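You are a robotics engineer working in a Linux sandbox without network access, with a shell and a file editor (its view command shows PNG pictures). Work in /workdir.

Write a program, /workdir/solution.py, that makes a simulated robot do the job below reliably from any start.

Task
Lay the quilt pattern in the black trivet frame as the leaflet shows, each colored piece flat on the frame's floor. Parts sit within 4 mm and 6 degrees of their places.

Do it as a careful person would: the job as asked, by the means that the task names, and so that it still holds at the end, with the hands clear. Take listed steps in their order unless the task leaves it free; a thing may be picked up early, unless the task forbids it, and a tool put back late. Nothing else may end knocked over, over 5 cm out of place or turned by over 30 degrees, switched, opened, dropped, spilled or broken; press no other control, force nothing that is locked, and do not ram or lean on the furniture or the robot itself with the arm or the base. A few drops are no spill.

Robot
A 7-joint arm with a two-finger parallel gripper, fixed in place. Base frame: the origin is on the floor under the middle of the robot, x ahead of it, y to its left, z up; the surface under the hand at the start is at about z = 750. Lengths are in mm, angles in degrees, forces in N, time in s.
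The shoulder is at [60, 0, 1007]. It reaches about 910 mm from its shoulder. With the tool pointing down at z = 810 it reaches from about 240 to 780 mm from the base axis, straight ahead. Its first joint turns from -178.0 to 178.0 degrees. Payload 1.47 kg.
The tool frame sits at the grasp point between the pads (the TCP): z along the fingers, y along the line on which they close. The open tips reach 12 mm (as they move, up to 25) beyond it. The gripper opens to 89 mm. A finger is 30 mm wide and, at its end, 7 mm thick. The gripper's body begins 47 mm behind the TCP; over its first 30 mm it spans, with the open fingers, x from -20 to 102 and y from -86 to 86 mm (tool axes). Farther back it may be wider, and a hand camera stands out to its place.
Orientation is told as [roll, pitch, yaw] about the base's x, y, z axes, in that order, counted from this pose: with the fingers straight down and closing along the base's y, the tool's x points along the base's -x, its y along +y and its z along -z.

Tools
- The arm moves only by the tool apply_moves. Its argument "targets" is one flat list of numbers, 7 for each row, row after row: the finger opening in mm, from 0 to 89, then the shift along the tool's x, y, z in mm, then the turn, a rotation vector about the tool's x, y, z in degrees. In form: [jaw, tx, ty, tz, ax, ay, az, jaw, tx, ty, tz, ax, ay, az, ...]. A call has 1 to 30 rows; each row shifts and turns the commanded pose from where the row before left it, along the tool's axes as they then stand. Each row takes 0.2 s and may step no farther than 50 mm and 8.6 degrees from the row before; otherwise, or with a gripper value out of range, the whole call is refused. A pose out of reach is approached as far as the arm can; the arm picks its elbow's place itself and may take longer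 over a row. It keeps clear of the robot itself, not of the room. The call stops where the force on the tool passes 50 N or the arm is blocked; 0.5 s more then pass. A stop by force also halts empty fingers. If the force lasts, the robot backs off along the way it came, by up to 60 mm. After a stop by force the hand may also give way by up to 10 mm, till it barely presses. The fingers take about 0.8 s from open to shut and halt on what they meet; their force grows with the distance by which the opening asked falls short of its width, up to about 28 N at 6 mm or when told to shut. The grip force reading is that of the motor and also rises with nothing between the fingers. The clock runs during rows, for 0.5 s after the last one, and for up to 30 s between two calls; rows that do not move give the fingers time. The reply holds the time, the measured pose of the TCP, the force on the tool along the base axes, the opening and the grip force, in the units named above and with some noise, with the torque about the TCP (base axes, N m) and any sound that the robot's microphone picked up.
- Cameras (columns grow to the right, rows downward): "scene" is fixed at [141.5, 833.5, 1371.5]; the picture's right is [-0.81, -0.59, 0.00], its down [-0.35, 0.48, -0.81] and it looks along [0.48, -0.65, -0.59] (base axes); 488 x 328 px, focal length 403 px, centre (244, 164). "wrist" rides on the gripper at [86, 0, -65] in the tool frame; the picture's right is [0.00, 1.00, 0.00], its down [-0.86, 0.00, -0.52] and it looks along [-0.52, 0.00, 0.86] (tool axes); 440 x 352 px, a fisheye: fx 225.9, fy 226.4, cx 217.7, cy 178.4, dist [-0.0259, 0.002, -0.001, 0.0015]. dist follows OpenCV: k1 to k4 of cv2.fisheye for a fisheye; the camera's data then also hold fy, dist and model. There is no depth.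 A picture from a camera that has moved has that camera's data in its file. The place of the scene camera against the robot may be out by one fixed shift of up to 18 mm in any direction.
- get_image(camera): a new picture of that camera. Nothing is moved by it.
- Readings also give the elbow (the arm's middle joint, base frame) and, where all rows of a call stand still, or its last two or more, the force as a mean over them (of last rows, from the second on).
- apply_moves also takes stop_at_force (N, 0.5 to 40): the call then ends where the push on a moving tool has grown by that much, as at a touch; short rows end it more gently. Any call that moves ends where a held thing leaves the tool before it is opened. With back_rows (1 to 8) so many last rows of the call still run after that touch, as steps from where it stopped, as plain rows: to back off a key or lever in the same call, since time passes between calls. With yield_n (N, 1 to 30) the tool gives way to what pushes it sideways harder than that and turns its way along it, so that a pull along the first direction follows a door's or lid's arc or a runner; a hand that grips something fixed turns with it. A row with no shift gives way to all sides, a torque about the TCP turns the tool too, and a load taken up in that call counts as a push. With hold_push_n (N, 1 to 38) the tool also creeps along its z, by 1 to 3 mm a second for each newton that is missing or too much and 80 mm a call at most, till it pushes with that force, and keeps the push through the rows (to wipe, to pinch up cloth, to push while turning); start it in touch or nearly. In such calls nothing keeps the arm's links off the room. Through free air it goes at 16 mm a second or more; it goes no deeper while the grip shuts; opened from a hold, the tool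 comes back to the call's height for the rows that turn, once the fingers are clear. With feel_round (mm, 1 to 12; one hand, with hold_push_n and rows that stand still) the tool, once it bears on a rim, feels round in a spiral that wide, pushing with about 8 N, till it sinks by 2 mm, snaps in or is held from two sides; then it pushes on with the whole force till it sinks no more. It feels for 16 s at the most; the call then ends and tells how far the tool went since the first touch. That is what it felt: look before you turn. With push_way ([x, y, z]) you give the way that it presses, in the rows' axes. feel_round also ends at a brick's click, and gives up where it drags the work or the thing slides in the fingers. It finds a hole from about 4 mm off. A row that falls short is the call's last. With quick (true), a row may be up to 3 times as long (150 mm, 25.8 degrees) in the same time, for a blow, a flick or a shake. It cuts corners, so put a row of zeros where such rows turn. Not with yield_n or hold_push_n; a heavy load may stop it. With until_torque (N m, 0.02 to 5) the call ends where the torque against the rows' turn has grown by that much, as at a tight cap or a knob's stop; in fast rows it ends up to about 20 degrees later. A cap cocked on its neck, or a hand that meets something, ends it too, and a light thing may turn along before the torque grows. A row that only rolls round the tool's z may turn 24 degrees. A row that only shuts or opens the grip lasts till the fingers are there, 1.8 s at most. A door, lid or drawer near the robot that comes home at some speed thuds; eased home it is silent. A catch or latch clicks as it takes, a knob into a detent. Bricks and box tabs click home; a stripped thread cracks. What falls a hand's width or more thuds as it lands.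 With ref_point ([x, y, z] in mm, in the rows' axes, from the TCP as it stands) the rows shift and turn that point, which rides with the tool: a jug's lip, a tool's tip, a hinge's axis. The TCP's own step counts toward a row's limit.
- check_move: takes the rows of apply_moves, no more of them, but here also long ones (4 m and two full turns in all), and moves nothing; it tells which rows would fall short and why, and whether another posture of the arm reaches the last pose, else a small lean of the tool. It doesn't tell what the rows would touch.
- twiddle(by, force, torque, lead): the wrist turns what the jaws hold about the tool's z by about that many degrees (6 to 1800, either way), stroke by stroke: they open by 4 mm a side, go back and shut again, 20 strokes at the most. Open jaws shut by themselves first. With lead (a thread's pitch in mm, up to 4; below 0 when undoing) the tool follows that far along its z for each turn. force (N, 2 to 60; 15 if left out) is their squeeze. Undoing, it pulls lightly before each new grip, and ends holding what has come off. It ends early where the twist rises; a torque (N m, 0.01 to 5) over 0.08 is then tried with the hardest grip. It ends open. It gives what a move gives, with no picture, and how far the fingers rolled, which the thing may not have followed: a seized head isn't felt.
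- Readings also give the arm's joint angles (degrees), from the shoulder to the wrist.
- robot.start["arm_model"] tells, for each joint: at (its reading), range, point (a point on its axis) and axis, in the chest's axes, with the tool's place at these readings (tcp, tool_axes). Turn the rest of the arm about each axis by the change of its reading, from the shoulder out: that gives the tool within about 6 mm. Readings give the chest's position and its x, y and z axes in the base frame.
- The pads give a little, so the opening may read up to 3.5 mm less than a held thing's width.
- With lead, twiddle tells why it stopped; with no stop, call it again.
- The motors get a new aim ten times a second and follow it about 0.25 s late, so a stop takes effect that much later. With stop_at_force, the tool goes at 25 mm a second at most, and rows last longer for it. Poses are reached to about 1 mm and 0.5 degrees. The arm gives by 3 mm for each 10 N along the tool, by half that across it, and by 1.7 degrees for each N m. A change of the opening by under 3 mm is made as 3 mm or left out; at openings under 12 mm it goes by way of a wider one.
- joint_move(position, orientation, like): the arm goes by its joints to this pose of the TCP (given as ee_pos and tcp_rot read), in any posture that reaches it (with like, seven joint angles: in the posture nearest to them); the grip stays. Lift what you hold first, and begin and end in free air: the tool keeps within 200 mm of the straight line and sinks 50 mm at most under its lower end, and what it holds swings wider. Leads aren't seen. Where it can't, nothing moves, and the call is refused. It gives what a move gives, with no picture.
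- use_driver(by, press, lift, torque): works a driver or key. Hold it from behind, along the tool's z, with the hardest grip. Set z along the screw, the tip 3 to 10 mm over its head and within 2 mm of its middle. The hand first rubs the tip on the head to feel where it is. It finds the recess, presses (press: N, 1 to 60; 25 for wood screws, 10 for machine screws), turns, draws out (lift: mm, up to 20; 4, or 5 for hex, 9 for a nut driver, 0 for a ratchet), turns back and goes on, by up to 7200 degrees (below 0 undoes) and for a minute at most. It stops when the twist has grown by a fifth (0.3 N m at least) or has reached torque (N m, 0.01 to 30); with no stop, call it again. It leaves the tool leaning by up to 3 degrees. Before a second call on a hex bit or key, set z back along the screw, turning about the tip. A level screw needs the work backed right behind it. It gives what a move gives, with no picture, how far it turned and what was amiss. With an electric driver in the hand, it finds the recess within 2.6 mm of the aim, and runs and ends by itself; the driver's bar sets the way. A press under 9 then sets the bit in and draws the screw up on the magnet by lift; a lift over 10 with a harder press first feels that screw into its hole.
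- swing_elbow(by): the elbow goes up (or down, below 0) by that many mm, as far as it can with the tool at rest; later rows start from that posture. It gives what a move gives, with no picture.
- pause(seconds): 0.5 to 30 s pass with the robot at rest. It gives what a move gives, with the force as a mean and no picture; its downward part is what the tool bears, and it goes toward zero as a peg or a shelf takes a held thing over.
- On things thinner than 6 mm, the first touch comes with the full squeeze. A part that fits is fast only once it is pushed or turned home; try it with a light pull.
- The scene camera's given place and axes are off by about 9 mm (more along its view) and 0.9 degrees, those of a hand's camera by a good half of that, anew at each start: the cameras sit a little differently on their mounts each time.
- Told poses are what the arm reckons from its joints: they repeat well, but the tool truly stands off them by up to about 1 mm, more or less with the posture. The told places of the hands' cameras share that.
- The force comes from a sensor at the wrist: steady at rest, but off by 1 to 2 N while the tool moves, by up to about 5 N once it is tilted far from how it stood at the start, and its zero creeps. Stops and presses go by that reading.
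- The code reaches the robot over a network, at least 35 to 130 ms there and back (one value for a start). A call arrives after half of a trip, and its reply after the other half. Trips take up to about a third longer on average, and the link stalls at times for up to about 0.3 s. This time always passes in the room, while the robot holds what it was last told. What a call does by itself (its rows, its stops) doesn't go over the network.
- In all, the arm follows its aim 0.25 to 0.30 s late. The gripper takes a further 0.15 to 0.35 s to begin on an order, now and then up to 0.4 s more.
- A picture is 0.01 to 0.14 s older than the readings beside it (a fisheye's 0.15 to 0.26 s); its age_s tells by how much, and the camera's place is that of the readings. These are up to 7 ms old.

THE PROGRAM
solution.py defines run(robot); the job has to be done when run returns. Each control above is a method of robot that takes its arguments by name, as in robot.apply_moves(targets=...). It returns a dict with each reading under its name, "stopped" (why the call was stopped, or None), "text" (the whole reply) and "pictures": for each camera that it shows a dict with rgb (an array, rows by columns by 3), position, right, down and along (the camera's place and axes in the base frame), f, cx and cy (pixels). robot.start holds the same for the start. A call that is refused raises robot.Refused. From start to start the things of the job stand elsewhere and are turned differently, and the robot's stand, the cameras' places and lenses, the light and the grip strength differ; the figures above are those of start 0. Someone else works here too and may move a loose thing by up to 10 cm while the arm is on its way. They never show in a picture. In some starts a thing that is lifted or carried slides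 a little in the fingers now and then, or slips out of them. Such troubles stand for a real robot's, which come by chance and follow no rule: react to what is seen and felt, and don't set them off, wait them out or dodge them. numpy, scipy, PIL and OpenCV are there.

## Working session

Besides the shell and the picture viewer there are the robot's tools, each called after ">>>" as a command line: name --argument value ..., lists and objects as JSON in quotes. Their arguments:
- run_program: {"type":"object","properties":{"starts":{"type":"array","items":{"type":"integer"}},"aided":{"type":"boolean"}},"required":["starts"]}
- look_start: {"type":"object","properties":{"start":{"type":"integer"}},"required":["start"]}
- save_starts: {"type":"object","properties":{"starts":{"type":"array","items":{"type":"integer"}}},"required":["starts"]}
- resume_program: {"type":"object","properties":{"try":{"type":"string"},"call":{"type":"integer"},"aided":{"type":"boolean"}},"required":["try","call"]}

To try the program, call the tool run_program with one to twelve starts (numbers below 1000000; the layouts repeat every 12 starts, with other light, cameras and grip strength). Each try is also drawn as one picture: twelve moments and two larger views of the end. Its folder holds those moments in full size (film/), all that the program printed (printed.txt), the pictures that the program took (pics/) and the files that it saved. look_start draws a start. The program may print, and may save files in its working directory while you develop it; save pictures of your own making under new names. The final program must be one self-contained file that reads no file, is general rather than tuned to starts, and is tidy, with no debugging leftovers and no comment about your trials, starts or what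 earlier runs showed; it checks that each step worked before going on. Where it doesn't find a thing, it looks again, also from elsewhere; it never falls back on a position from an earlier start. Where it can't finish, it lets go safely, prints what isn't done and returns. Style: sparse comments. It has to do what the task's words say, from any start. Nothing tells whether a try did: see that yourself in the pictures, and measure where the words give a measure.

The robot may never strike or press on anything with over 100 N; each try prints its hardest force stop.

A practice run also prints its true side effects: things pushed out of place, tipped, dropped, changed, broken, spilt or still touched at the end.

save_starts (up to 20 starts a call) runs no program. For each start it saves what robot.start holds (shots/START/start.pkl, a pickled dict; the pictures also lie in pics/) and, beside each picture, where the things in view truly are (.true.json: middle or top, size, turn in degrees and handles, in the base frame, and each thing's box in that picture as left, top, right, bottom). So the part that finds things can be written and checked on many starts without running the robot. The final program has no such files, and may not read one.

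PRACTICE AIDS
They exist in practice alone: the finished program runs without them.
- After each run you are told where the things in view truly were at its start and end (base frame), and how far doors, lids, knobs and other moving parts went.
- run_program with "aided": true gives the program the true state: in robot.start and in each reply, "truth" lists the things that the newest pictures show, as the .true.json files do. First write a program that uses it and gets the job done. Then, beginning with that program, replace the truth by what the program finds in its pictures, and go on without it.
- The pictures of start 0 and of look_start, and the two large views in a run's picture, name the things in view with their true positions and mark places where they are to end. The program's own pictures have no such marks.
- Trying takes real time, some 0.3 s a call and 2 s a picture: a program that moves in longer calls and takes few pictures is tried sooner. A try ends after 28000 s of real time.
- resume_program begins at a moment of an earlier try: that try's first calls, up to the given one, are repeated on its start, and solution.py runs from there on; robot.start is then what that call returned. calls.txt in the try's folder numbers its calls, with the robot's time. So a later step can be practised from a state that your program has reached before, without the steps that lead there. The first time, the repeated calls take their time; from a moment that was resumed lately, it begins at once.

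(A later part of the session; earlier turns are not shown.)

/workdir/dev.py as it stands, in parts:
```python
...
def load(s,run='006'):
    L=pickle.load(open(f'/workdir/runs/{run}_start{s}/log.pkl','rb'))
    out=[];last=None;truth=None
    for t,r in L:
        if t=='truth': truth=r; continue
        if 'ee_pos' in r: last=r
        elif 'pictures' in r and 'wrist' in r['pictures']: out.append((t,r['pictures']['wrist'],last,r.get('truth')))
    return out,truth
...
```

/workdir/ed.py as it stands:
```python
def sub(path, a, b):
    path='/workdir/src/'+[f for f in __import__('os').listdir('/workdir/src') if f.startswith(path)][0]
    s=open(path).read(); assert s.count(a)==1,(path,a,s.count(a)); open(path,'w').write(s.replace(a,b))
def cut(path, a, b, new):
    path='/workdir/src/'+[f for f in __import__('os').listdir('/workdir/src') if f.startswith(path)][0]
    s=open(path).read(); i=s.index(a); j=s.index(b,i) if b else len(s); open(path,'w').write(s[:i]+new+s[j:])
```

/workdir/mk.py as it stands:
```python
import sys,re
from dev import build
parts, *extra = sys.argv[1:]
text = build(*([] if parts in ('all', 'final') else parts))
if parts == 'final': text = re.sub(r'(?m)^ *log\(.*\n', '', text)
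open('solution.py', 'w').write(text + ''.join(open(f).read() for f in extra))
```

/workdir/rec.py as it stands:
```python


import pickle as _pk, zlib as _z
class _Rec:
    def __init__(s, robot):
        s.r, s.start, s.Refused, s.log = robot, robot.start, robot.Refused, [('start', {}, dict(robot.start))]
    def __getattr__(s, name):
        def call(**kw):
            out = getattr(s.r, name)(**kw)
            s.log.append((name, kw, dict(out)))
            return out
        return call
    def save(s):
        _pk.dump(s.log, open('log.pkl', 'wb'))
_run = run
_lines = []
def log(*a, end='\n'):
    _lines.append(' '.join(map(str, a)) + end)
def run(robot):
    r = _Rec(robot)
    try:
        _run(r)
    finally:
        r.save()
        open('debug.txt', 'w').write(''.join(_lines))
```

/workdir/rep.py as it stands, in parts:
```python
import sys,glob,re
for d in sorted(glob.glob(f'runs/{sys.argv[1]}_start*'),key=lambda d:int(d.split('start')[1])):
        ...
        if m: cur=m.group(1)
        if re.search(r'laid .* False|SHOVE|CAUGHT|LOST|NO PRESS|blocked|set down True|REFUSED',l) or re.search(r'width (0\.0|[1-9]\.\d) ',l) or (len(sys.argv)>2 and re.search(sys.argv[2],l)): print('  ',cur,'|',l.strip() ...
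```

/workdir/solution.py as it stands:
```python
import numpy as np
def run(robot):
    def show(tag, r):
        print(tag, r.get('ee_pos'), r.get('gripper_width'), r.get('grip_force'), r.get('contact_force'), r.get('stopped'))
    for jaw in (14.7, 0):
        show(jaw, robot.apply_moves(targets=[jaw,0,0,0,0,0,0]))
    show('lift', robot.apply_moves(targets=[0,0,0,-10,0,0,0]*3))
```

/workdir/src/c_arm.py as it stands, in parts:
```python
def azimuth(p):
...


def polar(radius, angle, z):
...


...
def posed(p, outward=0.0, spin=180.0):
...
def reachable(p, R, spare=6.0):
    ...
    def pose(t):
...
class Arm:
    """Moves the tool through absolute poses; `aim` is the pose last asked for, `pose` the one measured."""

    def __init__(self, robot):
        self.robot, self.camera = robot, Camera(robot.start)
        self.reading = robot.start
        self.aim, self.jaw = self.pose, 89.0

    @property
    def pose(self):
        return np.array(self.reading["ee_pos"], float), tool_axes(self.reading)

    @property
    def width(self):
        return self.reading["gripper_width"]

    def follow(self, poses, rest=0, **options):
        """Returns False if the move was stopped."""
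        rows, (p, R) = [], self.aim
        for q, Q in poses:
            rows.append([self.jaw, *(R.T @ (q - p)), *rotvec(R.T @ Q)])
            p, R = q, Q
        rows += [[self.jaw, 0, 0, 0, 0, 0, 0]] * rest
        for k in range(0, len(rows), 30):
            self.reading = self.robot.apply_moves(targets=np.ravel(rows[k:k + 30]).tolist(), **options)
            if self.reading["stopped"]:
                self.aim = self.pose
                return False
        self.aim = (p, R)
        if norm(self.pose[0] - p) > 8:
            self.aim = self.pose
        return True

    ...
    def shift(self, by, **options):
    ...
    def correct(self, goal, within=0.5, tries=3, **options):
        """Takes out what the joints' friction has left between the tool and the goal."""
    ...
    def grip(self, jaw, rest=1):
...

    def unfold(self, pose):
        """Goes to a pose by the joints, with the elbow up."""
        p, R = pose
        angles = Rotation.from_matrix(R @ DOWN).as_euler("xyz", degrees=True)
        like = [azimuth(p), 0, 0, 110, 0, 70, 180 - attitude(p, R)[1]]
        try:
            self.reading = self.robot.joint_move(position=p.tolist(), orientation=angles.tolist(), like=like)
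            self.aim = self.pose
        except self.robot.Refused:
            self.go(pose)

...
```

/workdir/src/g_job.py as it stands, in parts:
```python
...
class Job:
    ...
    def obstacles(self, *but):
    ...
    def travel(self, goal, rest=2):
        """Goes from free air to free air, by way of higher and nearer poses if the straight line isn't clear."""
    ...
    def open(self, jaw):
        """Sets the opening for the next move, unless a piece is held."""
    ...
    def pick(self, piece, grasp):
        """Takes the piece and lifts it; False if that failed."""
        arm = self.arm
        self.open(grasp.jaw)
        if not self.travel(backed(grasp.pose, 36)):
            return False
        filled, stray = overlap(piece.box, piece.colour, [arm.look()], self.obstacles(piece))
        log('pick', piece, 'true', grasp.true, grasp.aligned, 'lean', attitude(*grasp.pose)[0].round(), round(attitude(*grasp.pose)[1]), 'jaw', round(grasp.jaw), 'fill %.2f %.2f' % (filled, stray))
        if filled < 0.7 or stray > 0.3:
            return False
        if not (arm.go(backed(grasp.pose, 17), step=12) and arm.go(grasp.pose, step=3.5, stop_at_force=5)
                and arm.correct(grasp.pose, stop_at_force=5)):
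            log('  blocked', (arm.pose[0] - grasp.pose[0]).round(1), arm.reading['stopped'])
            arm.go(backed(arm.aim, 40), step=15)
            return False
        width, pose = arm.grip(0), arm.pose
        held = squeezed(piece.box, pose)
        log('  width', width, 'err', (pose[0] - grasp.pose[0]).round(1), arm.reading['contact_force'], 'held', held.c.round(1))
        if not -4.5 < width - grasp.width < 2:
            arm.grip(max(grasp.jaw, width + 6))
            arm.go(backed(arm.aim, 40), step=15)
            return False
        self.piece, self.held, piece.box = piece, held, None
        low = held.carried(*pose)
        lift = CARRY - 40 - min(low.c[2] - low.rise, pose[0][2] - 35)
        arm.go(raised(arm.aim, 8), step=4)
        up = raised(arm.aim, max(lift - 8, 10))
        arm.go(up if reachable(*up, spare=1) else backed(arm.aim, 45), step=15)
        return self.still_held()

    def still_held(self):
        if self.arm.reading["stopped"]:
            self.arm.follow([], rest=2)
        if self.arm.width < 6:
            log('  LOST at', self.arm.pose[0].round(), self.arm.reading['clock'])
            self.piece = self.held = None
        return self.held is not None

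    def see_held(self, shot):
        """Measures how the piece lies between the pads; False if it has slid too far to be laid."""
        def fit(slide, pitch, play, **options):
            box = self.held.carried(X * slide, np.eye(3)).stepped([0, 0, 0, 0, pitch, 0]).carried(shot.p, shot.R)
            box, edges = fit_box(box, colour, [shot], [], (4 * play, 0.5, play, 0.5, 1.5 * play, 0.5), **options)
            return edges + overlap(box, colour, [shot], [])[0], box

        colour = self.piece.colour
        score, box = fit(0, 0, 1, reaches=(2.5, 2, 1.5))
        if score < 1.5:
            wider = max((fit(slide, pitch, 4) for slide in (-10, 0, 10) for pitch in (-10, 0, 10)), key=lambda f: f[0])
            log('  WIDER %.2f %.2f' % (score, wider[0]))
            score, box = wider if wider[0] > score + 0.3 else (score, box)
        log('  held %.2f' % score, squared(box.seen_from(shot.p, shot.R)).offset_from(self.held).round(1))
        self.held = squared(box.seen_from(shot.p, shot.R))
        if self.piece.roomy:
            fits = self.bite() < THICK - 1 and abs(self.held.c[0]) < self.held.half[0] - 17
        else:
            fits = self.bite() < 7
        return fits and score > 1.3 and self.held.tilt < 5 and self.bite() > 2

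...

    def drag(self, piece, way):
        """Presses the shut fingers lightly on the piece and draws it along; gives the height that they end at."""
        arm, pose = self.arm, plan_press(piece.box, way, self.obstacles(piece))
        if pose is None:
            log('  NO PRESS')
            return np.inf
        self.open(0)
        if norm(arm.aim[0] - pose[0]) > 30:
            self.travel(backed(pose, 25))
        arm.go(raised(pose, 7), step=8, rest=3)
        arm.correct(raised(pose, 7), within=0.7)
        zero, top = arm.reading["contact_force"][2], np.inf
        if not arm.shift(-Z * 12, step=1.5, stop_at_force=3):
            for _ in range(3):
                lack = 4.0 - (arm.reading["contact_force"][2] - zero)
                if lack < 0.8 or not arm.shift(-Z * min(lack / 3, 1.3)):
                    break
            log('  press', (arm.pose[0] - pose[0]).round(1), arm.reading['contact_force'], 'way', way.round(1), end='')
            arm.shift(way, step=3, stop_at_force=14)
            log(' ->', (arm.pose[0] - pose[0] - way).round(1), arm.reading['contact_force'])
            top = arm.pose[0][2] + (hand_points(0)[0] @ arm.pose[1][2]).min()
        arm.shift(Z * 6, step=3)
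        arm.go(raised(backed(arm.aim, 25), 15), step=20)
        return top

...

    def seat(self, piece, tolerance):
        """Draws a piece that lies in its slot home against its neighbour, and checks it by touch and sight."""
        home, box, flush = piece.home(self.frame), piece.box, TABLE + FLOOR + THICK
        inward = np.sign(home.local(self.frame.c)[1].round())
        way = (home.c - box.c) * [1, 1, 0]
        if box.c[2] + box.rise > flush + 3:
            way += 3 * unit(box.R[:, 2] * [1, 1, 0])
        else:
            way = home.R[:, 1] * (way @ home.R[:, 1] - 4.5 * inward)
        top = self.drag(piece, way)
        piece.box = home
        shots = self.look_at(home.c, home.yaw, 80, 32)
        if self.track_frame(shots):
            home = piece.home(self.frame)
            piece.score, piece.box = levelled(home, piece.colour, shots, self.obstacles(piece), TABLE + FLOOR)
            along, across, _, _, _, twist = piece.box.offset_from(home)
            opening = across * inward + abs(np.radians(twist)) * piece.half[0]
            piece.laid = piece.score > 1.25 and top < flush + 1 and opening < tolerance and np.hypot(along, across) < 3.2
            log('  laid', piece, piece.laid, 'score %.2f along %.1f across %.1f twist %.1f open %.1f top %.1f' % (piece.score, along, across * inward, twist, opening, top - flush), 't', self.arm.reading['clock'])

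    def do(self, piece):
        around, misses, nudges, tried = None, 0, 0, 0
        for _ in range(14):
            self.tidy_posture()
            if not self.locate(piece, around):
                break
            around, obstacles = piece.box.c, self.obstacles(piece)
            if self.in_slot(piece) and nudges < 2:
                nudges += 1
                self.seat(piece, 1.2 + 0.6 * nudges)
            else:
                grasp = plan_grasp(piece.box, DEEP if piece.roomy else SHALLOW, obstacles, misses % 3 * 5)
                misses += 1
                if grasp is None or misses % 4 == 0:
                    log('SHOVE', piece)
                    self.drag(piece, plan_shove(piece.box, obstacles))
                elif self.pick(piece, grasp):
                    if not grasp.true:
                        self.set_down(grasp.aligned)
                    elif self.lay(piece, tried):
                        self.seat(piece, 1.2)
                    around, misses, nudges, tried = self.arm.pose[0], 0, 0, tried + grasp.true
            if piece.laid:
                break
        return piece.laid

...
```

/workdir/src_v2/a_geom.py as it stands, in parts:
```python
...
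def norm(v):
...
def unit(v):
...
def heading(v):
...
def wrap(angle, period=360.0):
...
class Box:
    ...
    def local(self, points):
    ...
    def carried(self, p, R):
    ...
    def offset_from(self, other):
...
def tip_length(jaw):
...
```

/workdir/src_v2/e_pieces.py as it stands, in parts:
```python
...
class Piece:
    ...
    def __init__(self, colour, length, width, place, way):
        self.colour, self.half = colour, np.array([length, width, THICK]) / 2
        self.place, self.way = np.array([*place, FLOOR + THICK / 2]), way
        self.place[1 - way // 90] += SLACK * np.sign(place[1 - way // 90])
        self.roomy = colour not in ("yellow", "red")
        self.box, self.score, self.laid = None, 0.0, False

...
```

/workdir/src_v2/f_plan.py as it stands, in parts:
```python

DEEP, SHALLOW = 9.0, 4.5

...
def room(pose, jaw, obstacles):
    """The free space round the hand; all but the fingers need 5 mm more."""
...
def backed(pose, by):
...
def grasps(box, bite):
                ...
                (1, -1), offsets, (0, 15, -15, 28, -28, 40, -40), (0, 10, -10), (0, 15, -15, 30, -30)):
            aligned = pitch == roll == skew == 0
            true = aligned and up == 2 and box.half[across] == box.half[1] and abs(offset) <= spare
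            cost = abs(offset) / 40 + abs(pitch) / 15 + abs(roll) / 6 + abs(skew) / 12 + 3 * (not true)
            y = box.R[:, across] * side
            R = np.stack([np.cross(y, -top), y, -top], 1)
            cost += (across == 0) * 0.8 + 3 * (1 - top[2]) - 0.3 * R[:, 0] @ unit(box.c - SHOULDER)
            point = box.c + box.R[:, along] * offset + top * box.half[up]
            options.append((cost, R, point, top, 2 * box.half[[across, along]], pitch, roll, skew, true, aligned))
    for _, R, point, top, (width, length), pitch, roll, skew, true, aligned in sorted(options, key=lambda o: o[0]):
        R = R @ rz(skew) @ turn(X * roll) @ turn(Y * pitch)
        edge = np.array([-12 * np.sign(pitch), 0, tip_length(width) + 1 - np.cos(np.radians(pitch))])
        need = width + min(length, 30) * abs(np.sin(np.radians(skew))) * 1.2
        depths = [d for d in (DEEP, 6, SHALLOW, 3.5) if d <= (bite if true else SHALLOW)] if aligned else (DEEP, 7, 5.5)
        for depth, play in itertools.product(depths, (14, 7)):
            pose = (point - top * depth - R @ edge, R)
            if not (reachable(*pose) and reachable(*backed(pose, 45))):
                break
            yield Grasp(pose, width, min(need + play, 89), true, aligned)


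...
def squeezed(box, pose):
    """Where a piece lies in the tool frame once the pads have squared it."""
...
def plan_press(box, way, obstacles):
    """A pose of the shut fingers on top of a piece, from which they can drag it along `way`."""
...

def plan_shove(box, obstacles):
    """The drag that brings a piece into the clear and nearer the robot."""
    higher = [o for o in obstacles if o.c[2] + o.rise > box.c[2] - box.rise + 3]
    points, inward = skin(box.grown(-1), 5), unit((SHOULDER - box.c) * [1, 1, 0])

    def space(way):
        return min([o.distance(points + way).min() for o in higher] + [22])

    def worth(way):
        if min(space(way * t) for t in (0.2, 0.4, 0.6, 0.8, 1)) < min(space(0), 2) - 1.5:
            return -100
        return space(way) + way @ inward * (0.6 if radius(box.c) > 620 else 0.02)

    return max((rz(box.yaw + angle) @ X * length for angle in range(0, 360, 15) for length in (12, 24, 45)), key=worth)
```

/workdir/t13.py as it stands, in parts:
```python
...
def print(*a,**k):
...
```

>>> resume_program --try "017_start5" --call 668

```text
start 5: the program ran to its end; ended at 813 s after 3 calls; force stops 1, the hardest at 143 N; side effects: none; picture: runs/019_start5/film.png
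truly, at the start (base frame, mm): trivet frame middle [487.0, 68.0, 756.0], turned 71.0 degrees; square inlay block middle [584.0, -325.0, 764.0], turned 2.0 degrees; short inlay log middle [503.0, 237.0, 764.0], turned -90.0 degrees; long inlay log middle [730.0, -137.0, 764.0], turned -10.0 degrees; short inlay log middle [470.0, 473.0, 758.0], turned -168.0 degrees; long inlay log middle [699.0, 399.0, 764.0], turned -90.0 degrees; short inlay log middle [660.0, -308.0, 764.0], turned -165.0 degrees; long inlay log middle [612.0, 269.0, 764.0], turned 104.0 degrees; short inlay log middle [699.0, 212.0, 764.0], turned 1.0 degrees; long inlay log middle [690.0, -204.0, 764.0], turned -90.0 degrees; short inlay log middle [650.0, 383.0, 764.0], turned -90.0 degrees; long inlay log middle [648.0, 477.0, 759.0], turned -15.0 degrees; short inlay log middle [721.0, 312.0, 764.0], turned 50.0 degrees; long inlay log middle [658.0, -80.0, 764.0], turned -174.0 degrees; short inlay log middle [552.0, 293.0, 764.0], turned -90.0 degrees; long inlay log middle [594.0, -224.0, 764.0], turned -100.0 degrees
truly, at the end (base frame, mm): trivet frame middle [487.0, 68.0, 756.0], turned 71.0 degrees; square inlay block middle [584.0, -325.0, 764.0], turned 2.0 degrees; short inlay log middle [503.0, 237.0, 764.0], turned -90.0 degrees; long inlay log middle [730.0, -137.0, 764.0], turned -10.0 degrees; short inlay log middle [470.0, 469.0, 758.0], turned -169.0 degrees; long inlay log middle [507.0, 62.0, 762.0], turned -109.0 degrees; short inlay log middle [474.0, 34.0, 762.0], turned 161.0 degrees; long inlay log middle [449.0, 73.0, 762.0], turned 71.0 degrees; short inlay log middle [490.0, 106.0, 762.0], turned -19.0 degrees; long inlay log middle [522.0, 57.0, 762.0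], turned 71.0 degrees; short inlay log middle [470.0, 19.0, 762.0], turned 161.0 degrees; long inlay log middle [434.0, 78.0, 762.0], turned 71.0 degrees; short inlay log middle [496.0, 121.0, 762.0], turned -19.0 degrees; long inlay log middle [537.0, 52.0, 762.0], turned -109.0 degrees; short inlay log middle [465.0, 4.0, 762.0], turned 161.0 degrees; long inlay log middle [419.0, 83.0, 762.0], turned 71.0 degrees
14.7 [469.7, 472.5, 787.0] 14.8 0.1 [0.4, 0.2, -0.4] None
0 [470.0, 472.0, 789.7] 0.0 23.2 [0.2, -0.1, 0.2] stopped in row 1: the force on the tool passed its limit at 143 N (the readings are from after the stop); the commanded pose is now the measured one
lift [471.2, 472.1, 819.5] 0.0 22.5 [0.2, 0.0, -0.5] None
```

```bash
cd /workdir
python3 - <<'E'
from dev import *
L=pickle.load(open('runs/006_start5/log.pkl','rb'))
for t,r in L:
    if t=='truth': print(type(r), str(r)[:900]); break
E
cat > x_grip.py <<'E'


def run(robot):
    arm = Arm(robot)
    arm.unfold(posed(polar(430, 30, 950)))
    def truth(near):
        r = robot.get_image(camera="wrist")
        t = r["truth"]; t = t["things"] if isinstance(t, dict) else t
        return min((x for x in t if "middle" in x), key=lambda x: norm(np.array(x["middle"]) - near))
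    for near in ([470, 473, 758], [503, 237, 764]):
        near = np.array(near, float)
        arm.jaw = 30
        arm.go(posed(near + [0, 0, 110]))
        for bite in (6.5, 5.5, 5, 4.5, 4, 3.5, 3, 2.5, 2, 5.5, 4.5, 4, 3.5, 3, 2.5):
            t = truth(near); near = np.array(t["middle"], float)
            side = abs(near[2] - 758) < 0.5 or abs(near[2] - 766) < 0.5
            w, h = (12.7, 16) if side else (16, 12.7)
            yaw = t["turn"] if "turn" in t else t["turn_deg"]
            spin = min(((yaw - azimuth(near) + k) % 360 for k in (0, 180)), key=lambda a: abs(a - 180))
            goal = posed(near + Z * (h / 2 + 25.15 - bite), 0, spin)
            arm.jaw = w + 14
            arm.go(raised(goal, 17), step=15); arm.go(goal, step=3.5); arm.correct(goal, within=0.35, tries=4)
            p0 = arm.pose[0]; out = []
            for jaw in (w + 1.3, w - 2):
                arm.grip(jaw); r = arm.reading
                out.append((r["gripper_width"], r["grip_force"], (arm.pose[0] - p0).round(1).tolist(), r["contact_force"][2], (r["stopped"] or "")[17:70]))
            print(near, 'w', w, 'bite %.1f' % (bite - (p0 - goal[0])[2]), (p0 - goal[0])[:2].round(1), out)
            arm.grip(w + 10); arm.go(raised(arm.aim, 50), step=15)
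def raised(pose, by):
    return pose[0] + Z * by, pose[1]
E
python3 mk.py abc x_grip.py
```

```text
<class 'dict'> {('trivet frame', (170.0, 170.0, 12.0)): {'name': 'trivet frame', 'centre': [487.0, 68.0, 756.0], 'size': [170.0, 170.0, 12.0], 'yaw': 71.0, 'tilt': 0, 'foot_top_z': [750.0, 762.0]}, ('square inlay block', (24.0, 24.0, 13.0)): {'name': 'square inlay block', 'centre': [584.0, -325.0, 764.0], 'size': [24.0, 24.0, 13.0], 'yaw': 2.0, 'tilt': 0, 'foot_top_z': [758.0, 771.0]}, ('short inlay log', (24.0, 16.0, 13.0)): {'name': 'short inlay log', 'centre': [503.0, 237.0, 764.0], 'size': [24.0, 16.0, 13.0], 'yaw': -90.0, 'tilt': 0, 'foot_top_z': [758.0, 771.0]}, ('long inlay log', (40.0, 16.0, 13.0)): {'name': 'long inlay log', 'centre': [730.0, -137.0, 764.0], 'size': [40.0, 16.0, 13.0], 'yaw': -10.0, 'tilt': 0, 'foot_top_z': [758.0, 771.0]}, ('short inlay log', (40.0, 16.0, 13.0)): {'name': 'short inlay log', 'centre': [470.0, 473.0, 758.0], 'size': [40.0, 16.0, 13.0], 'yaw': -168.0, 'tilt': 90
```

```bash
cd /workdir && python3 - <<'E'
s=open('x_grip.py').read()
s=s.replace('''(x for x in t if "middle" in x), key=lambda x: norm(np.array(x["middle"]) - near))''','''(x for x in t if "centre" in x), key=lambda x: norm(np.array(x["centre"]) - near))''')
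s=s.replace('''near = np.array(t["middle"], float)''','''near = np.array(t["centre"], float)''')
s=s.replace('''side = abs(near[2] - 758) < 0.5 or abs(near[2] - 766) < 0.5''','''side = t["tilt"] > 80
            if 5 < t["tilt"] < 80:
                print("propped", t); break
            near[2] += 0 if side else 0.35''')
s=s.replace('''t["turn"] if "turn" in t else t["turn_deg"]''','''t["yaw"]''')
open('x_grip.py','w').write(s)
E
python3 mk.py abc x_grip.py && tail -38 solution.py
```

```text
        except self.robot.Refused:
            self.go(pose)

    def look(self):
        return Shot(self.camera, self.robot.get_image(camera="wrist")["pictures"]["wrist"], self.reading)


def run(robot):
    arm = Arm(robot)
    arm.unfold(posed(polar(430, 30, 950)))
    def truth(near):
        r = robot.get_image(camera="wrist")
        t = r["truth"]; t = t["things"] if isinstance(t, dict) else t
        return min((x for x in t if "centre" in x), key=lambda x: norm(np.array(x["centre"]) - near))
    for near in ([470, 473, 758], [503, 237, 764]):
        near = np.array(near, float)
        arm.jaw = 30
        arm.go(posed(near + [0, 0, 110]))
        for bite in (6.5, 5.5, 5, 4.5, 4, 3.5, 3, 2.5, 2, 5.5, 4.5, 4, 3.5, 3, 2.5):
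            t = truth(near); near = np.array(t["centre"], float)
            side = t["tilt"] > 80
            if 5 < t["tilt"] < 80:
                print("propped", t); break
            near[2] += 0 if side else 0.35
            w, h = (12.7, 16) if side else (16, 12.7)
            yaw = t["yaw"]
            spin = min(((yaw - azimuth(near) + k) % 360 for k in (0, 180)), key=lambda a: abs(a - 180))
            goal = posed(near + Z * (h / 2 + 25.15 - bite), 0, spin)
            arm.jaw = w + 14
            arm.go(raised(goal, 17), step=15); arm.go(goal, step=3.5); arm.correct(goal, within=0.35, tries=4)
            p0 = arm.pose[0]; out = []
            for jaw in (w + 1.3, w - 2):
                arm.grip(jaw); r = arm.reading
                out.append((r["gripper_width"], r["grip_force"], (arm.pose[0] - p0).round(1).tolist(), r["contact_force"][2], (r["stopped"] or "")[17:70]))
            print(near, 'w', w, 'bite %.1f' % (bite - (p0 - goal[0])[2]), (p0 - goal[0])[:2].round(1), out)
            arm.grip(w + 10); arm.go(raised(arm.aim, 50), step=15)
def raised(pose, by):
    return pose[0] + Z * by, pose[1]
```

>>> run_program --starts '[5]' --aided true

```text
start 5: the program crashed; ended at 160 s after 145 calls; force stops 0; side effects: none; picture: runs/020_start5/film.png
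truly, at the start (base frame, mm): trivet frame middle [487.0, 68.0, 756.0], turned 71.0 degrees; square inlay block middle [584.0, -325.0, 764.0], turned 2.0 degrees; short inlay log middle [503.0, 237.0, 764.0], turned -90.0 degrees; long inlay log middle [730.0, -137.0, 764.0], turned -10.0 degrees; short inlay log middle [470.0, 473.0, 758.0], turned -168.0 degrees; long inlay log middle [699.0, 399.0, 764.0], turned -90.0 degrees; short inlay log middle [660.0, -308.0, 764.0], turned -165.0 degrees; long inlay log middle [612.0, 269.0, 764.0], turned 104.0 degrees; short inlay log middle [699.0, 212.0, 764.0], turned 1.0 degrees; long inlay log middle [690.0, -204.0, 764.0], turned -90.0 degrees; short inlay log middle [650.0, 383.0, 764.0], turned -90.0 degrees; long inlay log middle [648.0, 477.0, 759.0], turned -15.0 degrees; short inlay log middle [721.0, 312.0, 764.0], turned 50.0 degrees; long inlay log middle [658.0, -80.0, 764.0], turned -174.0 degrees; short inlay log middle [552.0, 293.0, 764.0], turned -90.0 degrees; long inlay log middle [594.0, -224.0, 764.0], turned -100.0 degrees
truly, at the end (base frame, mm): 
[470. 473. 758.] w 12.7 bite 5.8 [0.7 0.3] [(13.7, 0.0, [0.0, 0.0, 0.0], 0.4, ''), (12.7, 15.8, [0.0, 0.0, 0.0], 0.3, '')]
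[470. 473. 758.] w 12.7 bite 5.5 [-0.1  0.3] [(14.4, 0.1, [-0.1, 0.1, 0.0], 0.1, ''), (12.7, 18.3, [-0.1, 0.1, 0.0], 0.1, '')]
[470. 473. 758.] w 12.7 bite 5.8 [-0.4 -0.3] [(14.4, 0.1, [0.3, 0.2, 0.2], 0.1, ''), (12.7, 18.4, [0.3, 0.2, 0.2], 0.2, '')]
[470. 472. 758.] w 12.7 bite 4.5 [-0.4  0.6] [(14.4, 0.2, [-0.1, -0.4, 0.0], 0.5, ''), (12.7, 15.7, [0.0, -0.3, 0.0], 0.4, '')]
[470. 472. 758.] w 12.7 bite 4.4 [-0.2 -0.8] [(14.4, 0.1, [0.1, 0.0, 0.0], -0.1, ''), (12.7, 16.3, [0.0, 0.0, 0.1], 0.1, '')]
[470. 471. 758.] w 12.7 bite 3.6 [-0.2 -0.2] [(14.4, 0.1, [0.0, 0.1, 0.0], 0.3, ''), (10.8, 0.5, [0.2, 0.8, 2.8], 0.9, ' the held thing left the tool; the commanded pose is ')]
[471. 468. 758.] w 12.7 bite 3.1 [ 0.2 -0.2] [(14.0, 0.1, [-0.1, 0.0, 0.0], 0.2, ''), (11.2, 0.0, [0.4, 0.0, 0.8], 1.7, '')]
[472. 467. 758.] w 12.7 bite 2.6 [0.2 0.2] [(14.0, 0.0, [0.0, 0.0, -0.1], 0.4, ''), (11.2, 0.4, [0.0, 0.1, 0.2], 0.5, '')]
[472. 466. 758.] w 12.7 bite 2.0 [-0.3 -0.2] [(14.0, 0.1, [0.1, 0.0, 0.1], 0.2, ''), (10.0, 0.0, [0.0, 0.1, 0.2], 0.4, '')]
[472. 466. 758.] w 12.7 bite 4.9 [0.1 0.2] [(14.0, 0.1, [-0.5, -0.9, 0.0], 0.2, ''), (13.3, 18.0, [-0.5, -0.9, -0.1], 0.2, '')]
[472. 465. 758.] w 12.7 bite 4.4 [ 0.  -0.5] [(14.4, 0.1, [0.2, 0.7, -0.2], -0.3, ''), (13.3, 18.4, [0.2, 0.7, -0.2], 0.0, '')]
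[472. 465. 758.] w 12.7 bite 3.6 [0.  0.6] [(14.4, 0.1, [0.1, 0.0, 0.0], 0.1, ''), (10.4, 0.1, [0.4, 0.9, 2.2], 2.9, '')]
[471. 469. 756.] w 12.7 bite 3.8 [0.3 0.1] [(14.4, 0.3, [0.0, 0.0, 0.4], 0.5, ''), (10.8, 0.2, [0.3, -0.5, 1.9], 2.9, '')]
[471. 468. 756.] w 12.7 bite 2.9 [-1.  -0.3] [(14.0, 0.3, [0.1, 0.1, 0.1], 0.0, ''), (10.8, 0.9, [0.4, 0.5, 1.0], 1.9, '')]
Traceback (most recent call last):
  File "solution.py", line 553, in run
    t = truth(near); near = np.array(t["centre"], float)
  File "solution.py", line 547, in truth
    return min((x for x in t if "centre" in x), key=lambda x: norm(np.array(x["centre"]) - near))
ValueError: min() iterable argument is empty
```

```bash
cd /workdir && cp -r src src_v3 && cat > p.py <<'E'
from ed import *
sub('c', '''    def follow(self, poses''', '''    @property
    def squeezing(self):
        return self.reading["grip_force"] > 6

    def follow(self, poses''')
sub('c', '''    def unfold(self, pose):''', '''    def pinch(self, width):
        """Closes in two stages and only just past the width: shut hard on a poor bite, the fingers jump off."""
        if self.grip(width + 1.6) < width + 2.8:
            self.grip(width - 2.2)
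        return self.squeezing and abs(self.width - width) < 2

    def unfold(self, pose):''')
sub('f', 'DEEP, SHALLOW = 9.0, 4.5', 'DEEP, SHALLOW = 9.0, 5.5')
sub('f', '''            options.append((cost, R, point, top, 2 * box.half[[across, along]], pitch, roll, skew, true, aligned))
    for _, R, point, top, (width, length), pitch, roll, skew, true, aligned in sorted(options, key=lambda o: o[0]):
''', '''            deepest = bite if true else DEEP if up == 2 else SHALLOW
            depths = [d for d in (DEEP, 7, SHALLOW) if d <= deepest] if aligned else (DEEP, 7)
            options.append((cost, R, point, top, 2 * box.half[[across, along]], (pitch, roll, skew), depths, true))
    for _, R, point, top, (width, length), (pitch, roll, skew), depths, true in sorted(options, key=lambda o: o[0]):
''')
sub('f', '''        depths = [d for d in (DEEP, 6, SHALLOW, 3.5) if d <= (bite if true else SHALLOW)] if aligned else (DEEP, 7, 5.5)
''', '')
sub('f', '''min(need + play, 89), true, aligned)''', '''min(need + play, 89), true, pitch == roll == skew == 0)''')
sub('f', '''def plan_shove(box, obstacles):''', '''def plan_push(box, way, obstacles):
    """A pose of the shut fingers beside a piece, from which their back can push it along `way`."""
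    point = box.c - way * (box.half[1] + 11) + Z * (box.rise - SHALLOW + tip_length(0))
    spin = min(((heading(way) - azimuth(point) + k) % 360 for k in (90, 270)), key=lambda a: abs(a - 180))
    pose = posed(point, 0, spin)
    return pose if reachable(*pose) and room(pose, 0, obstacles) > 1 else None


def plan_shove(box, obstacles):''')
sub('g', '''        width, pose = arm.grip(0), arm.pose
        held = squeezed(piece.box, pose)
        log('  width', width, 'err', (pose[0] - grasp.pose[0]).round(1), arm.reading['contact_force'], 'held', held.c.round(1))
        if not -4.5 < width - grasp.width < 2:
            arm.grip(max(grasp.jaw, width + 6))
''', '''        taken, pose = arm.pinch(grasp.width), arm.pose
        held = squeezed(piece.box, pose)
        log('  width', arm.width, taken or 'MISSED', arm.reading['grip_force'], 'err', (pose[0] - grasp.pose[0]).round(1), arm.reading['contact_force'], 'held', held.c.round(1))
        if not taken:
            arm.grip(max(grasp.jaw, arm.width + 6))
''')
sub('g', '''        if self.arm.width < 6:
''', '''        if not self.arm.squeezing:
''')
sub('g', 'fits = self.bite() < 7\n', 'fits = self.bite() < 7.5\n')
cut('g', '    def drag(self, piece, way):', '        zero, top = arm.reading', '''    def poise(self, pose, height):
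        """Brings the shut fingers to rest over a pose."""
        self.open(0)
        if norm(self.arm.aim[0] - pose[0]) > 35:
            self.travel(backed(pose, 30))
        self.arm.go(raised(pose, height), step=8, rest=3)
        self.arm.correct(raised(pose, height), within=0.7)

    def push(self, piece, way, distance):
        """Pushes the piece along with the back of the shut fingers, if they fit in beside it."""
        arm, pose = self.arm, plan_push(piece.box, way, self.obstacles())
        if pose is None:
            return
        self.poise(pose, SHALLOW + 5)
        if arm.shift(-Z * (SHALLOW + 5), step=3, stop_at_force=4):
            start = arm.pose[0]
            arm.shift(way * (distance + 5.5), step=3, stop_at_force=6)
            gone = np.clip((arm.pose[0] - start) @ way - 4, 0, max(distance, 0))
            log('  push %.1f of %.1f' % ((arm.pose[0] - pose[0]) @ way - 4, distance), (start - pose[0]).round(1), arm.reading['contact_force'], arm.reading['stopped'] and 'STOP')
            piece.box = piece.box.carried(way * gone, np.eye(3))
            arm.shift(-way * 3.5, step=4)
        arm.shift(Z * (SHALLOW + 8), step=7)

    def drag(self, piece, way):
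        """Presses the shut fingers lightly on the piece and draws it along; gives the height that they end at."""
        arm, pose = self.arm, plan_press(piece.box, way, self.obstacles(piece))
        if pose is None:
            log('  NO PRESS')
            return np.inf
        self.poise(pose, 7)
''')
cut('g', '    def seat(self, piece, tolerance):', '        piece.box = home\n', '''    def seat(self, piece, tolerance):
        """Moves a piece that lies in its slot home against its neighbour, and checks it by touch and sight."""
        home = piece.home(self.frame)
        outward = -home.R[:, 1] * np.sign(home.local(self.frame.c)[1].round())
        if piece.proud:
            way = (home.c - piece.box.c + 3 * unit(piece.box.R[:, 2] * [1, 1, 0])) * [1, 1, 0]
        else:
            if outward.any():
                self.push(piece, outward, (home.c - piece.box.c) @ outward)
            way = outward * ((home.c - piece.box.c) @ outward + 4)
        top = self.drag(piece, way)
        piece.proud = top > TABLE + FLOOR + THICK + 1
''')
cut('g', '            along, across, _, _, _, twist = piece.box.offset_from(home)', '    def do(self', '''            miss, twist = (home.c - piece.box.c) * [1, 1, 0], wrap(piece.box.yaw - home.yaw, 180)
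            opening = miss @ outward + abs(np.radians(twist)) * piece.half[0]
            piece.laid = piece.score > 1.25 and not piece.proud and opening < tolerance and norm(miss) < 3.2
            log('  laid', piece, piece.laid, 'score %.2f along %.1f across %.1f twist %.1f open %.1f top %.1f' % (piece.score, miss @ home.R[:, 0], miss @ outward, twist, opening, top - TABLE - FLOOR - THICK), 't', self.arm.reading['clock'])

''')
sub('e', 'self.box, self.score, self.laid = None, 0.0, False', 'self.box, self.score, self.laid, self.proud = None, 0.0, False, False')
sub('g', '''        self.piece, self.held, piece.box = piece, held, None
''', '''        self.piece, self.held, piece.box, piece.proud = piece, held, None, False
''')
E
python3 p.py && sed -i 's/|set down True|REFUSED/|set down True|MISSED|STOP|REFUSED/' rep.py && python3 mk.py all rec.py && python3 -c "import ast;ast.parse(open('solution.py').read())" && sed -n '/def seat/,/def do/p' src/g_job.py
```

```text
    def seat(self, piece, tolerance):
        """Moves a piece that lies in its slot home against its neighbour, and checks it by touch and sight."""
        home = piece.home(self.frame)
        outward = -home.R[:, 1] * np.sign(home.local(self.frame.c)[1].round())
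        if piece.proud:
            way = (home.c - piece.box.c + 3 * unit(piece.box.R[:, 2] * [1, 1, 0])) * [1, 1, 0]
        else:
            if outward.any():
                self.push(piece, outward, (home.c - piece.box.c) @ outward)
            way = outward * ((home.c - piece.box.c) @ outward + 4)
        top = self.drag(piece, way)
        piece.proud = top > TABLE + FLOOR + THICK + 1
        piece.box = home
        shots = self.look_at(home.c, home.yaw, 80, 32)
        if self.track_frame(shots):
            home = piece.home(self.frame)
            piece.score, piece.box = levelled(home, piece.colour, shots, self.obstacles(piece), TABLE + FLOOR)
            miss, twist = (home.c - piece.box.c) * [1, 1, 0], wrap(piece.box.yaw - home.yaw, 180)
            opening = miss @ outward + abs(np.radians(twist)) * piece.half[0]
            piece.laid = piece.score > 1.25 and not piece.proud and opening < tolerance and norm(miss) < 3.2
            log('  laid', piece, piece.laid, 'score %.2f along %.1f across %.1f twist %.1f open %.1f top %.1f' % (piece.score, miss @ home.R[:, 0], miss @ outward, twist, opening, top - TABLE - FLOOR - THICK), 't', self.arm.reading['clock'])

    def do(self, piece):
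```

>>> run_program --starts '[7,8,9,10,11]'

```text
start 7: the program ran to its end; ended at 1182 s after 973 calls; force stops 0; side effects: none; picture: runs/021_start7/film.png
truly, at the start (base frame, mm): trivet frame middle [607.0, 124.0, 756.0], turned -179.0 degrees; square inlay block middle [688.0, -301.0, 761.0], turned -119.0 degrees; short inlay log middle [547.0, 267.0, 764.0], turned -171.0 degrees; long inlay log middle [538.0, -103.0, 764.0], turned -168.0 degrees; short inlay log middle [574.0, 431.0, 764.0], turned 170.0 degrees; long inlay log middle [756.0, 470.0, 756.0], turned 103.0 degrees; short inlay log middle [623.0, -271.0, 764.0], turned 126.0 degrees; long inlay log middle [630.0, 358.0, 764.0], turned -170.0 degrees; short inlay log middle [677.0, 232.0, 758.0], turned 180.0 degrees; long inlay log middle [689.0, -179.0, 764.0], turned 66.0 degrees; short inlay log middle [650.0, 433.0, 764.0], turned -90.0 degrees; long inlay log middle [731.0, 543.0, 756.0], turned -15.0 degrees; short inlay log middle [699.0, 335.0, 764.0], turned -90.0 degrees; long inlay log middle [484.0, -63.0, 764.0], turned 91.0 degrees; short inlay log middle [520.0, 349.0, 764.0], turned 167.0 degrees; long inlay log middle [512.0, -180.0, 764.0], turned 172.0 degrees
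truly, at the end (base frame, mm): trivet frame middle [607.0, 124.0, 756.0], turned -179.0 degrees; square inlay block middle [608.0, 124.0, 762.0], turned 90.0 degrees; short inlay log middle [606.0, 103.0, 762.0], turned -179.0 degrees; long inlay log middle [586.0, 117.0, 762.0], turned -89.0 degrees; short inlay log middle [598.0, 145.0, 762.0], turned -179.0 degrees; long inlay log middle [628.0, 125.0, 762.0], turned 91.0 degrees; short inlay log middle [607.0, 87.0, 762.0], turned -179.0 degrees; long inlay log middle [570.0, 117.0, 762.0], turned -89.0 degrees; short inlay log middle [599.0, 161.0, 762.0], turned -179.0 degrees; long inlay log middle [644.0, 124.0, 762.0], turned 91.0 degrees; short inlay log middle [607.0, 71.0, 762.0], turned -179.0 degrees; long inlay log middle [554.0, 116.0, 762.0], turned 91.0 degrees; short inlay log middle [598.0, 176.0, 762.0], turned -179.0 degrees; long inlay log middle [659.0, 125.0, 762.0], turned -89.0 degrees; short inlay log middle [608.0, 56.0, 762.0], turned -179.0 degrees; long inlay log middle [539.0, 115.0, 762.0], turned -89.0 degrees
The quilt is laid.

start 8: the program ran to its end; ended at 1161 s after 948 calls; force stops 0; side effects: none; picture: runs/021_start8/film.png
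truly, at the start (base frame, mm): trivet frame middle [634.0, 70.0, 756.0], turned 158.0 degrees; square inlay block middle [651.0, -355.0, 756.0], turned 4.0 degrees; short inlay log middle [515.0, 270.0, 764.0], turned -13.0 degrees; long inlay log middle [631.0, -121.0, 764.0], turned -152.0 degrees; short inlay log middle [638.0, 488.0, 756.0], turned 2.0 degrees; long inlay log middle [744.0, 393.0, 761.0], turned -146.0 degrees; short inlay log middle [499.0, -348.0, 756.0], turned 173.0 degrees; long inlay log middle [605.0, 239.0, 764.0], turned -109.0 degrees; short inlay log middle [650.0, 269.0, 764.0], turned -90.0 degrees; long inlay log middle [696.0, -194.0, 764.0], turned -90.0 degrees; short inlay log middle [637.0, 409.0, 764.0], turned 89.0 degrees; long inlay log middle [601.0, 383.0, 764.0], turned -90.0 degrees; short inlay log middle [699.0, 285.0, 764.0], turned -90.0 degrees; long inlay log middle [729.0, -311.0, 764.0], turned -83.0 degrees; short inlay log middle [552.0, 293.0, 764.0], turned -90.0 degrees; long inlay log middle [584.0, -232.0, 764.0], turned -90.0 degrees
truly, at the end (base frame, mm): trivet frame middle [634.0, 70.0, 756.0], turned 158.0 degrees; square inlay block middle [633.0, 70.0, 762.0], turned 70.0 degrees; short inlay log middle [625.0, 51.0, 762.0], turned -22.0 degrees; long inlay log middle [611.0, 70.0, 762.0], turned -112.0 degrees; short inlay log middle [636.0, 92.0, 762.0], turned 158.0 degrees; long inlay log middle [654.0, 62.0, 762.0], turned -112.0 degrees; short inlay log middle [619.0, 36.0, 762.0], turned 158.0 degrees; long inlay log middle [597.0, 77.0, 762.0], turned -112.0 degrees; short inlay log middle [642.0, 107.0, 762.0], turned 158.0 degrees; long inlay log middle [668.0, 56.0, 762.0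], turned 68.0 degrees; short inlay log middle [614.0, 22.0, 762.0], turned -22.0 degrees; long inlay log middle [582.0, 83.0, 762.0], turned -112.0 degrees; short inlay log middle [647.0, 122.0, 762.0], turned 158.0 degrees; long inlay log middle [683.0, 51.0, 762.0], turned 68.0 degrees; short inlay log middle [608.0, 7.0, 762.0], turned 158.0 degrees; long inlay log middle [568.0, 88.0, 762.0], turned 68.0 degrees
The quilt is laid.

start 9: the program ran to its end; ended at 1458 s after 1221 calls; force stops 0; side effects: none; picture: runs/021_start9/film.png
truly, at the start (base frame, mm): trivet frame middle [622.0, 83.0, 756.0], turned -170.0 degrees; square inlay block middle [708.0, -238.0, 764.0], turned -164.0 degrees; short inlay log middle [517.0, 235.0, 763.0], turned -53.0 degrees; long inlay log middle [655.0, -142.0, 764.0], turned -19.0 degrees; short inlay log middle [545.0, 332.0, 764.0], turned -25.0 degrees; long inlay log middle [617.0, 483.0, 761.0], turned 109.0 degrees; short inlay log middle [539.0, -178.0, 764.0], turned -103.0 degrees; long inlay log middle [648.0, 266.0, 764.0], turned -94.0 degrees; short inlay log middle [693.0, 283.0, 764.0], turned 91.0 degrees; long inlay log middle [699.0, -286.0, 764.0], turned 12.0 degrees; short inlay log middle [524.0, 380.0, 764.0], turned 6.0 degrees; long inlay log middle [655.0, 387.0, 764.0], turned -94.0 degrees; short inlay log middle [747.0, 283.0, 764.0], turned -94.0 degrees; long inlay log middle [761.0, -114.0, 764.0], turned 97.0 degrees; short inlay log middle [601.0, 300.0, 764.0], turned -94.0 degrees; long inlay log middle [567.0, -349.0, 762.0], turned -166.0 degrees
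truly, at the end (base frame, mm): trivet frame middle [622.0, 83.0, 756.0], turned -170.0 degrees; square inlay block middle [416.0, 56.0, 756.0], turned -81.0 degrees; short inlay log middle [627.0, 62.0, 762.0], turned -170.0 degrees; long inlay log middle [603.0, 72.0, 762.0], turned -80.0 degrees; short inlay log middle [612.0, 103.0, 762.0], turned 10.0 degrees; long inlay log middle [643.0, 86.0, 762.0], turned -80.0 degrees; short inlay log middle [628.0, 47.0, 762.0], turned 10.0 degrees; long inlay log middle [587.0, 69.0, 762.0], turned 100.0 degrees; short inlay log middle [609.0, 118.0, 762.0], turned 10.0 degrees; long inlay log middle [659.0, 90.0, 762.0], turned -80.0 degrees; short inlay log middle [632.0, 31.0, 762.0], turned 10.0 degrees; long inlay log middle [572.0, 67.0, 762.0], turned 100.0 degrees; short inlay log middle [606.0, 134.0, 762.0], turned -170.0 degrees; long inlay log middle [674.0, 92.0, 762.0], turned 100.0 degrees; short inlay log middle [634.0, 16.0, 762.0], turned -170.0 degrees; long inlay log middle [556.0, 64.0, 762.0], turned 100.0 degrees
Not laid: red 24 mm piece

start 10: the program ran to its end; ended at 535 s after 445 calls; force stops 0; side effects: none; picture: runs/021_start10/film.png
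truly, at the start (base frame, mm): trivet frame middle [578.0, 91.0, 756.0], turned -108.0 degrees; square inlay block middle [503.0, -290.0, 764.0], turned -85.0 degrees; short inlay log middle [486.0, 280.0, 764.0], turned 6.0 degrees; long inlay log middle [723.0, -101.0, 764.0], turned 20.0 degrees; short inlay log middle [744.0, 385.0, 761.0], turned -20.0 degrees; long inlay log middle [505.0, 536.0, 756.0], turned -165.0 degrees; short inlay log middle [662.0, -205.0, 764.0], turned 4.0 degrees; long inlay log middle [594.0, 343.0, 764.0], turned 112.0 degrees; short inlay log middle [655.0, 256.0, 764.0], turned 117.0 degrees; long inlay log middle [713.0, -287.0, 764.0], turned -56.0 degrees; short inlay log middle [723.0, 535.0, 761.0], turned -110.0 degrees; long inlay log middle [602.0, 451.0, 764.0], turned 102.0 degrees; short inlay log middle [699.0, 335.0, 764.0], turned -90.0 degrees; long inlay log middle [486.0, -93.0, 764.0], turned -88.0 degrees; short inlay log middle [552.0, 343.0, 764.0], turned -90.0 degrees; long inlay log middle [587.0, -290.0, 764.0], turned -142.0 degrees
truly, at the end (base frame, mm): trivet frame middle [578.0, 91.0, 756.0], turned -108.0 degrees; square inlay block middle [503.0, -290.0, 764.0], turned -85.0 degrees; short inlay log middle [486.0, 280.0, 764.0], turned 6.0 degrees; long inlay log middle [723.0, -101.0, 764.0], turned 20.0 degrees; short inlay log middle [744.0, 385.0, 761.0], turned -20.0 degrees; long inlay log middle [505.0, 536.0, 756.0], turned -165.0 degrees; short inlay log middle [662.0, -205.0, 764.0], turned 4.0 degrees; long inlay log middle [594.0, 343.0, 764.0], turned 112.0 degrees; short inlay log middle [655.0, 256.0, 764.0], turned 117.0 degrees; long inlay log middle [713.0, -287.0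, 764.0], turned -56.0 degrees; short inlay log middle [799.0, 557.0, 756.0], turned -112.0 degrees; long inlay log middle [525.0, 100.0, 762.0], turned 72.0 degrees; short inlay log middle [587.0, 144.0, 762.0], turned 162.0 degrees; long inlay log middle [627.0, 74.0, 762.0], turned 72.0 degrees; short inlay log middle [556.0, 26.0, 762.0], turned 162.0 degrees; long inlay log middle [510.0, 105.0, 762.0], turned -108.0 degrees
Not laid: cream 88 mm piece, blue 88 mm piece, blue 72 mm piece, pink 72 mm piece, pink 56 mm piece, teal 56 mm piece, teal 40 mm piece, yellow 40 mm piece, yellow 24 mm piece, red 24 mm piece

start 11: the program ran to its end; ended at 1186 s after 970 calls; force stops 0; side effects: none; picture: runs/021_start11/film.png
truly, at the start (base frame, mm): trivet frame middle [508.0, 98.0, 756.0], turned 75.0 degrees; square inlay block middle [496.0, -166.0, 764.0], turned -78.0 degrees; short inlay log middle [625.0, 248.0, 762.0], turned -72.0 degrees; long inlay log middle [583.0, -97.0, 764.0], turned 160.0 degrees; short inlay log middle [526.0, 541.0, 756.0], turned 75.0 degrees; long inlay log middle [627.0, 524.0, 761.0], turned -49.0 degrees; short inlay log middle [590.0, -240.0, 764.0], turned -41.0 degrees; long inlay log middle [601.0, 311.0, 764.0], turned -90.0 degrees; short inlay log middle [650.0, 319.0, 764.0], turned -90.0 degrees; long inlay log middle [713.0, -229.0, 764.0], turned 115.0 degrees; short inlay log middle [737.0, 485.0, 763.0], turned -159.0 degrees; long inlay log middle [601.0, 433.0, 764.0], turned -90.0 degrees; short inlay log middle [701.0, 282.0, 764.0], turned 65.0 degrees; long inlay log middle [644.0, -123.0, 764.0], turned -89.0 degrees; short inlay log middle [552.0, 343.0, 764.0], turned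 -90.0 degrees; long inlay log middle [557.0, -290.0, 764.0], turned -1.0 degrees
truly, at the end (base frame, mm): trivet frame middle [508.0, 98.0, 756.0], turned 75.0 degrees; square inlay block middle [510.0, 99.0, 762.0], turned -15.0 degrees; short inlay log middle [501.0, 78.0, 762.0], turned -15.0 degrees; long inlay log middle [486.0, 97.0, 762.0], turned -105.0 degrees; short inlay log middle [506.0, 120.0, 762.0], turned -15.0 degrees; long inlay log middle [529.0, 94.0, 762.0], turned -105.0 degrees; short inlay log middle [498.0, 62.0, 762.0], turned -15.0 degrees; long inlay log middle [471.0, 100.0, 762.0], turned -105.0 degrees; short inlay log middle [510.0, 135.0, 762.0], turned 165.0 degrees; long inlay log middle [544.0, 89.0, 762.0], turned -105.0 degrees; short inlay log middle [495.0, 47.0, 762.0], turned 165.0 degrees; long inlay log middle [455.0, 104.0, 762.0], turned -105.0 degrees; short inlay log middle [514.0, 151.0, 762.0], turned -15.0 degrees; long inlay log middle [559.0, 85.0, 762.0], turned 75.0 degrees; short inlay log middle [491.0, 32.0, 762.0], turned 165.0 degrees; long inlay log middle [440.0, 108.0, 762.0], turned 75.0 degrees
The quilt is laid.
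```

```bash
cd /workdir
python3 rep.py 021; echo; tail -32 runs/021_start10/debug.txt | cut -c1-200
```

```text
== runs/021_start7 laid 17 picks 23 sweeps? ['0.89'] min frame 0.69
   cream 88 | set down True [380. 142. 779.] [-0.4 -0.7  0. ] [0.0, 0.3, 0.4] [34.0, 0.2, -10.0, 153.8, 0.1, 26.0, -0.3]
   blue 72 | set down True [396. 131. 779.] [-0.1  0.2 -0.6] [1.3, 0.1, 1.6] [67.3, 19.9, -23.7, 136.4, -42.2, 57.3, 58.9]
== runs/021_start8 laid 17 picks 20 sweeps? ['0.92'] min frame 0.63
== runs/021_start9 laid 16 picks 35 sweeps? ['0.94'] min frame 0.71
== runs/021_start10 laid 7 picks 7 sweeps? ['0.86'] min frame 0.81
   cream 104 | SHOVE cream 88 mm piece
   cream 104 | NO PRESS
   cream 104 | SHOVE cream 88 mm piece
   cream 104 | NO PRESS
   cream 104 | SHOVE cream 88 mm piece
   cream 104 | NO PRESS
   cream 104 | SHOVE cream 88 mm piece
   cream 104 | NO PRESS
   cream 104 | SHOVE cream 88 mm piece
   cream 104 | NO PRESS
   cream 104 | SHOVE cream 88 mm piece
   cream 104 | NO PRESS
   cream 104 | SHOVE cream 88 mm piece
   cream 104 | NO PRESS
   cream 104 | SHOVE cream 88 mm piece
   cream 104 | NO PRESS
   cream 104 | SHOVE cream 88 mm piece
   cream 104 | NO PRESS
   cream 104 | SHOVE cream 88 mm piece
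   cream 104 | NO PRESS
   cream 104 | SHOVE cream 88 mm piece
   cream 104 | NO PRESS
   cream 104 | SHOVE cream 88 mm piece
   cream 104 | NO PRESS
   cream 104 | SHOVE cream 88 mm piece
   cream 104 | NO PRESS
   cream 104 | SHOVE cream 88 mm piece
   cream 104 | NO PRESS
== runs/021_start11 laid 17 picks 22 sweeps? ['0.90'] min frame 0.71
   purple 136 | LOST at [527. -36. 832.] 155.1
   orange 120 | LOST at [552. 343. 825.] 279.0
   teal 56 | LOST at [358. 296. 821.] 875.8

SHOVE cream 88 mm piece
  NO PRESS
   see cream 88 mm piece 1.86 (array([799.1, 559.1, 756.4]), 68, 0) [1.86, 1.86]
SHOVE cream 88 mm piece
  NO PRESS
   see cream 88 mm piece 1.78 (array([799. , 558.7, 756.4]), 68, 0) [1.78, 1.78]
SHOVE cream 88 mm piece
  NO PRESS
   see cream 88 mm piece 1.87 (array([799. , 558.7, 756.4]), 68, 0) [1.87, 1.85]
SHOVE cream 88 mm piece
  NO PRESS
   see cream 88 mm piece 1.85 (array([799.2, 558.9, 756.4]), 68, 0) [1.84, 1.85]
SHOVE cream 88 mm piece
  NO PRESS
   see cream 88 mm piece 1.81 (array([798.8, 558.8, 757.9]), 68, 3) [1.81, 1.81]
SHOVE cream 88 mm piece
  NO PRESS
   see cream 88 mm piece 1.85 (array([799.3, 558.4, 757.3]), 68, 3) [1.85, 1.85]
SHOVE cream 88 mm piece
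  NO PRESS
   see cream 88 mm piece 1.86 (array([798.9, 558.6, 757.7]), 68, 3) [1.86, 1.84]
SHOVE cream 88 mm piece
  NO PRESS
   see cream 88 mm piece 1.82 (array([799.2, 558.5, 758.3]), 68, 3) [1.82, 1.82]
SHOVE cream 88 mm piece
  NO PRESS
   see cream 88 mm piece 1.81 (array([799. , 558.8, 756.4]), 68, 0) [1.81, 1.8]
SHOVE cream 88 mm piece
  NO PRESS
   see cream 88 mm piece 1.83 (array([799. , 558.8, 756.4]), 68, 0) [1.83, 1.83]
SHOVE cream 88 mm piece
  NO PRESS
```

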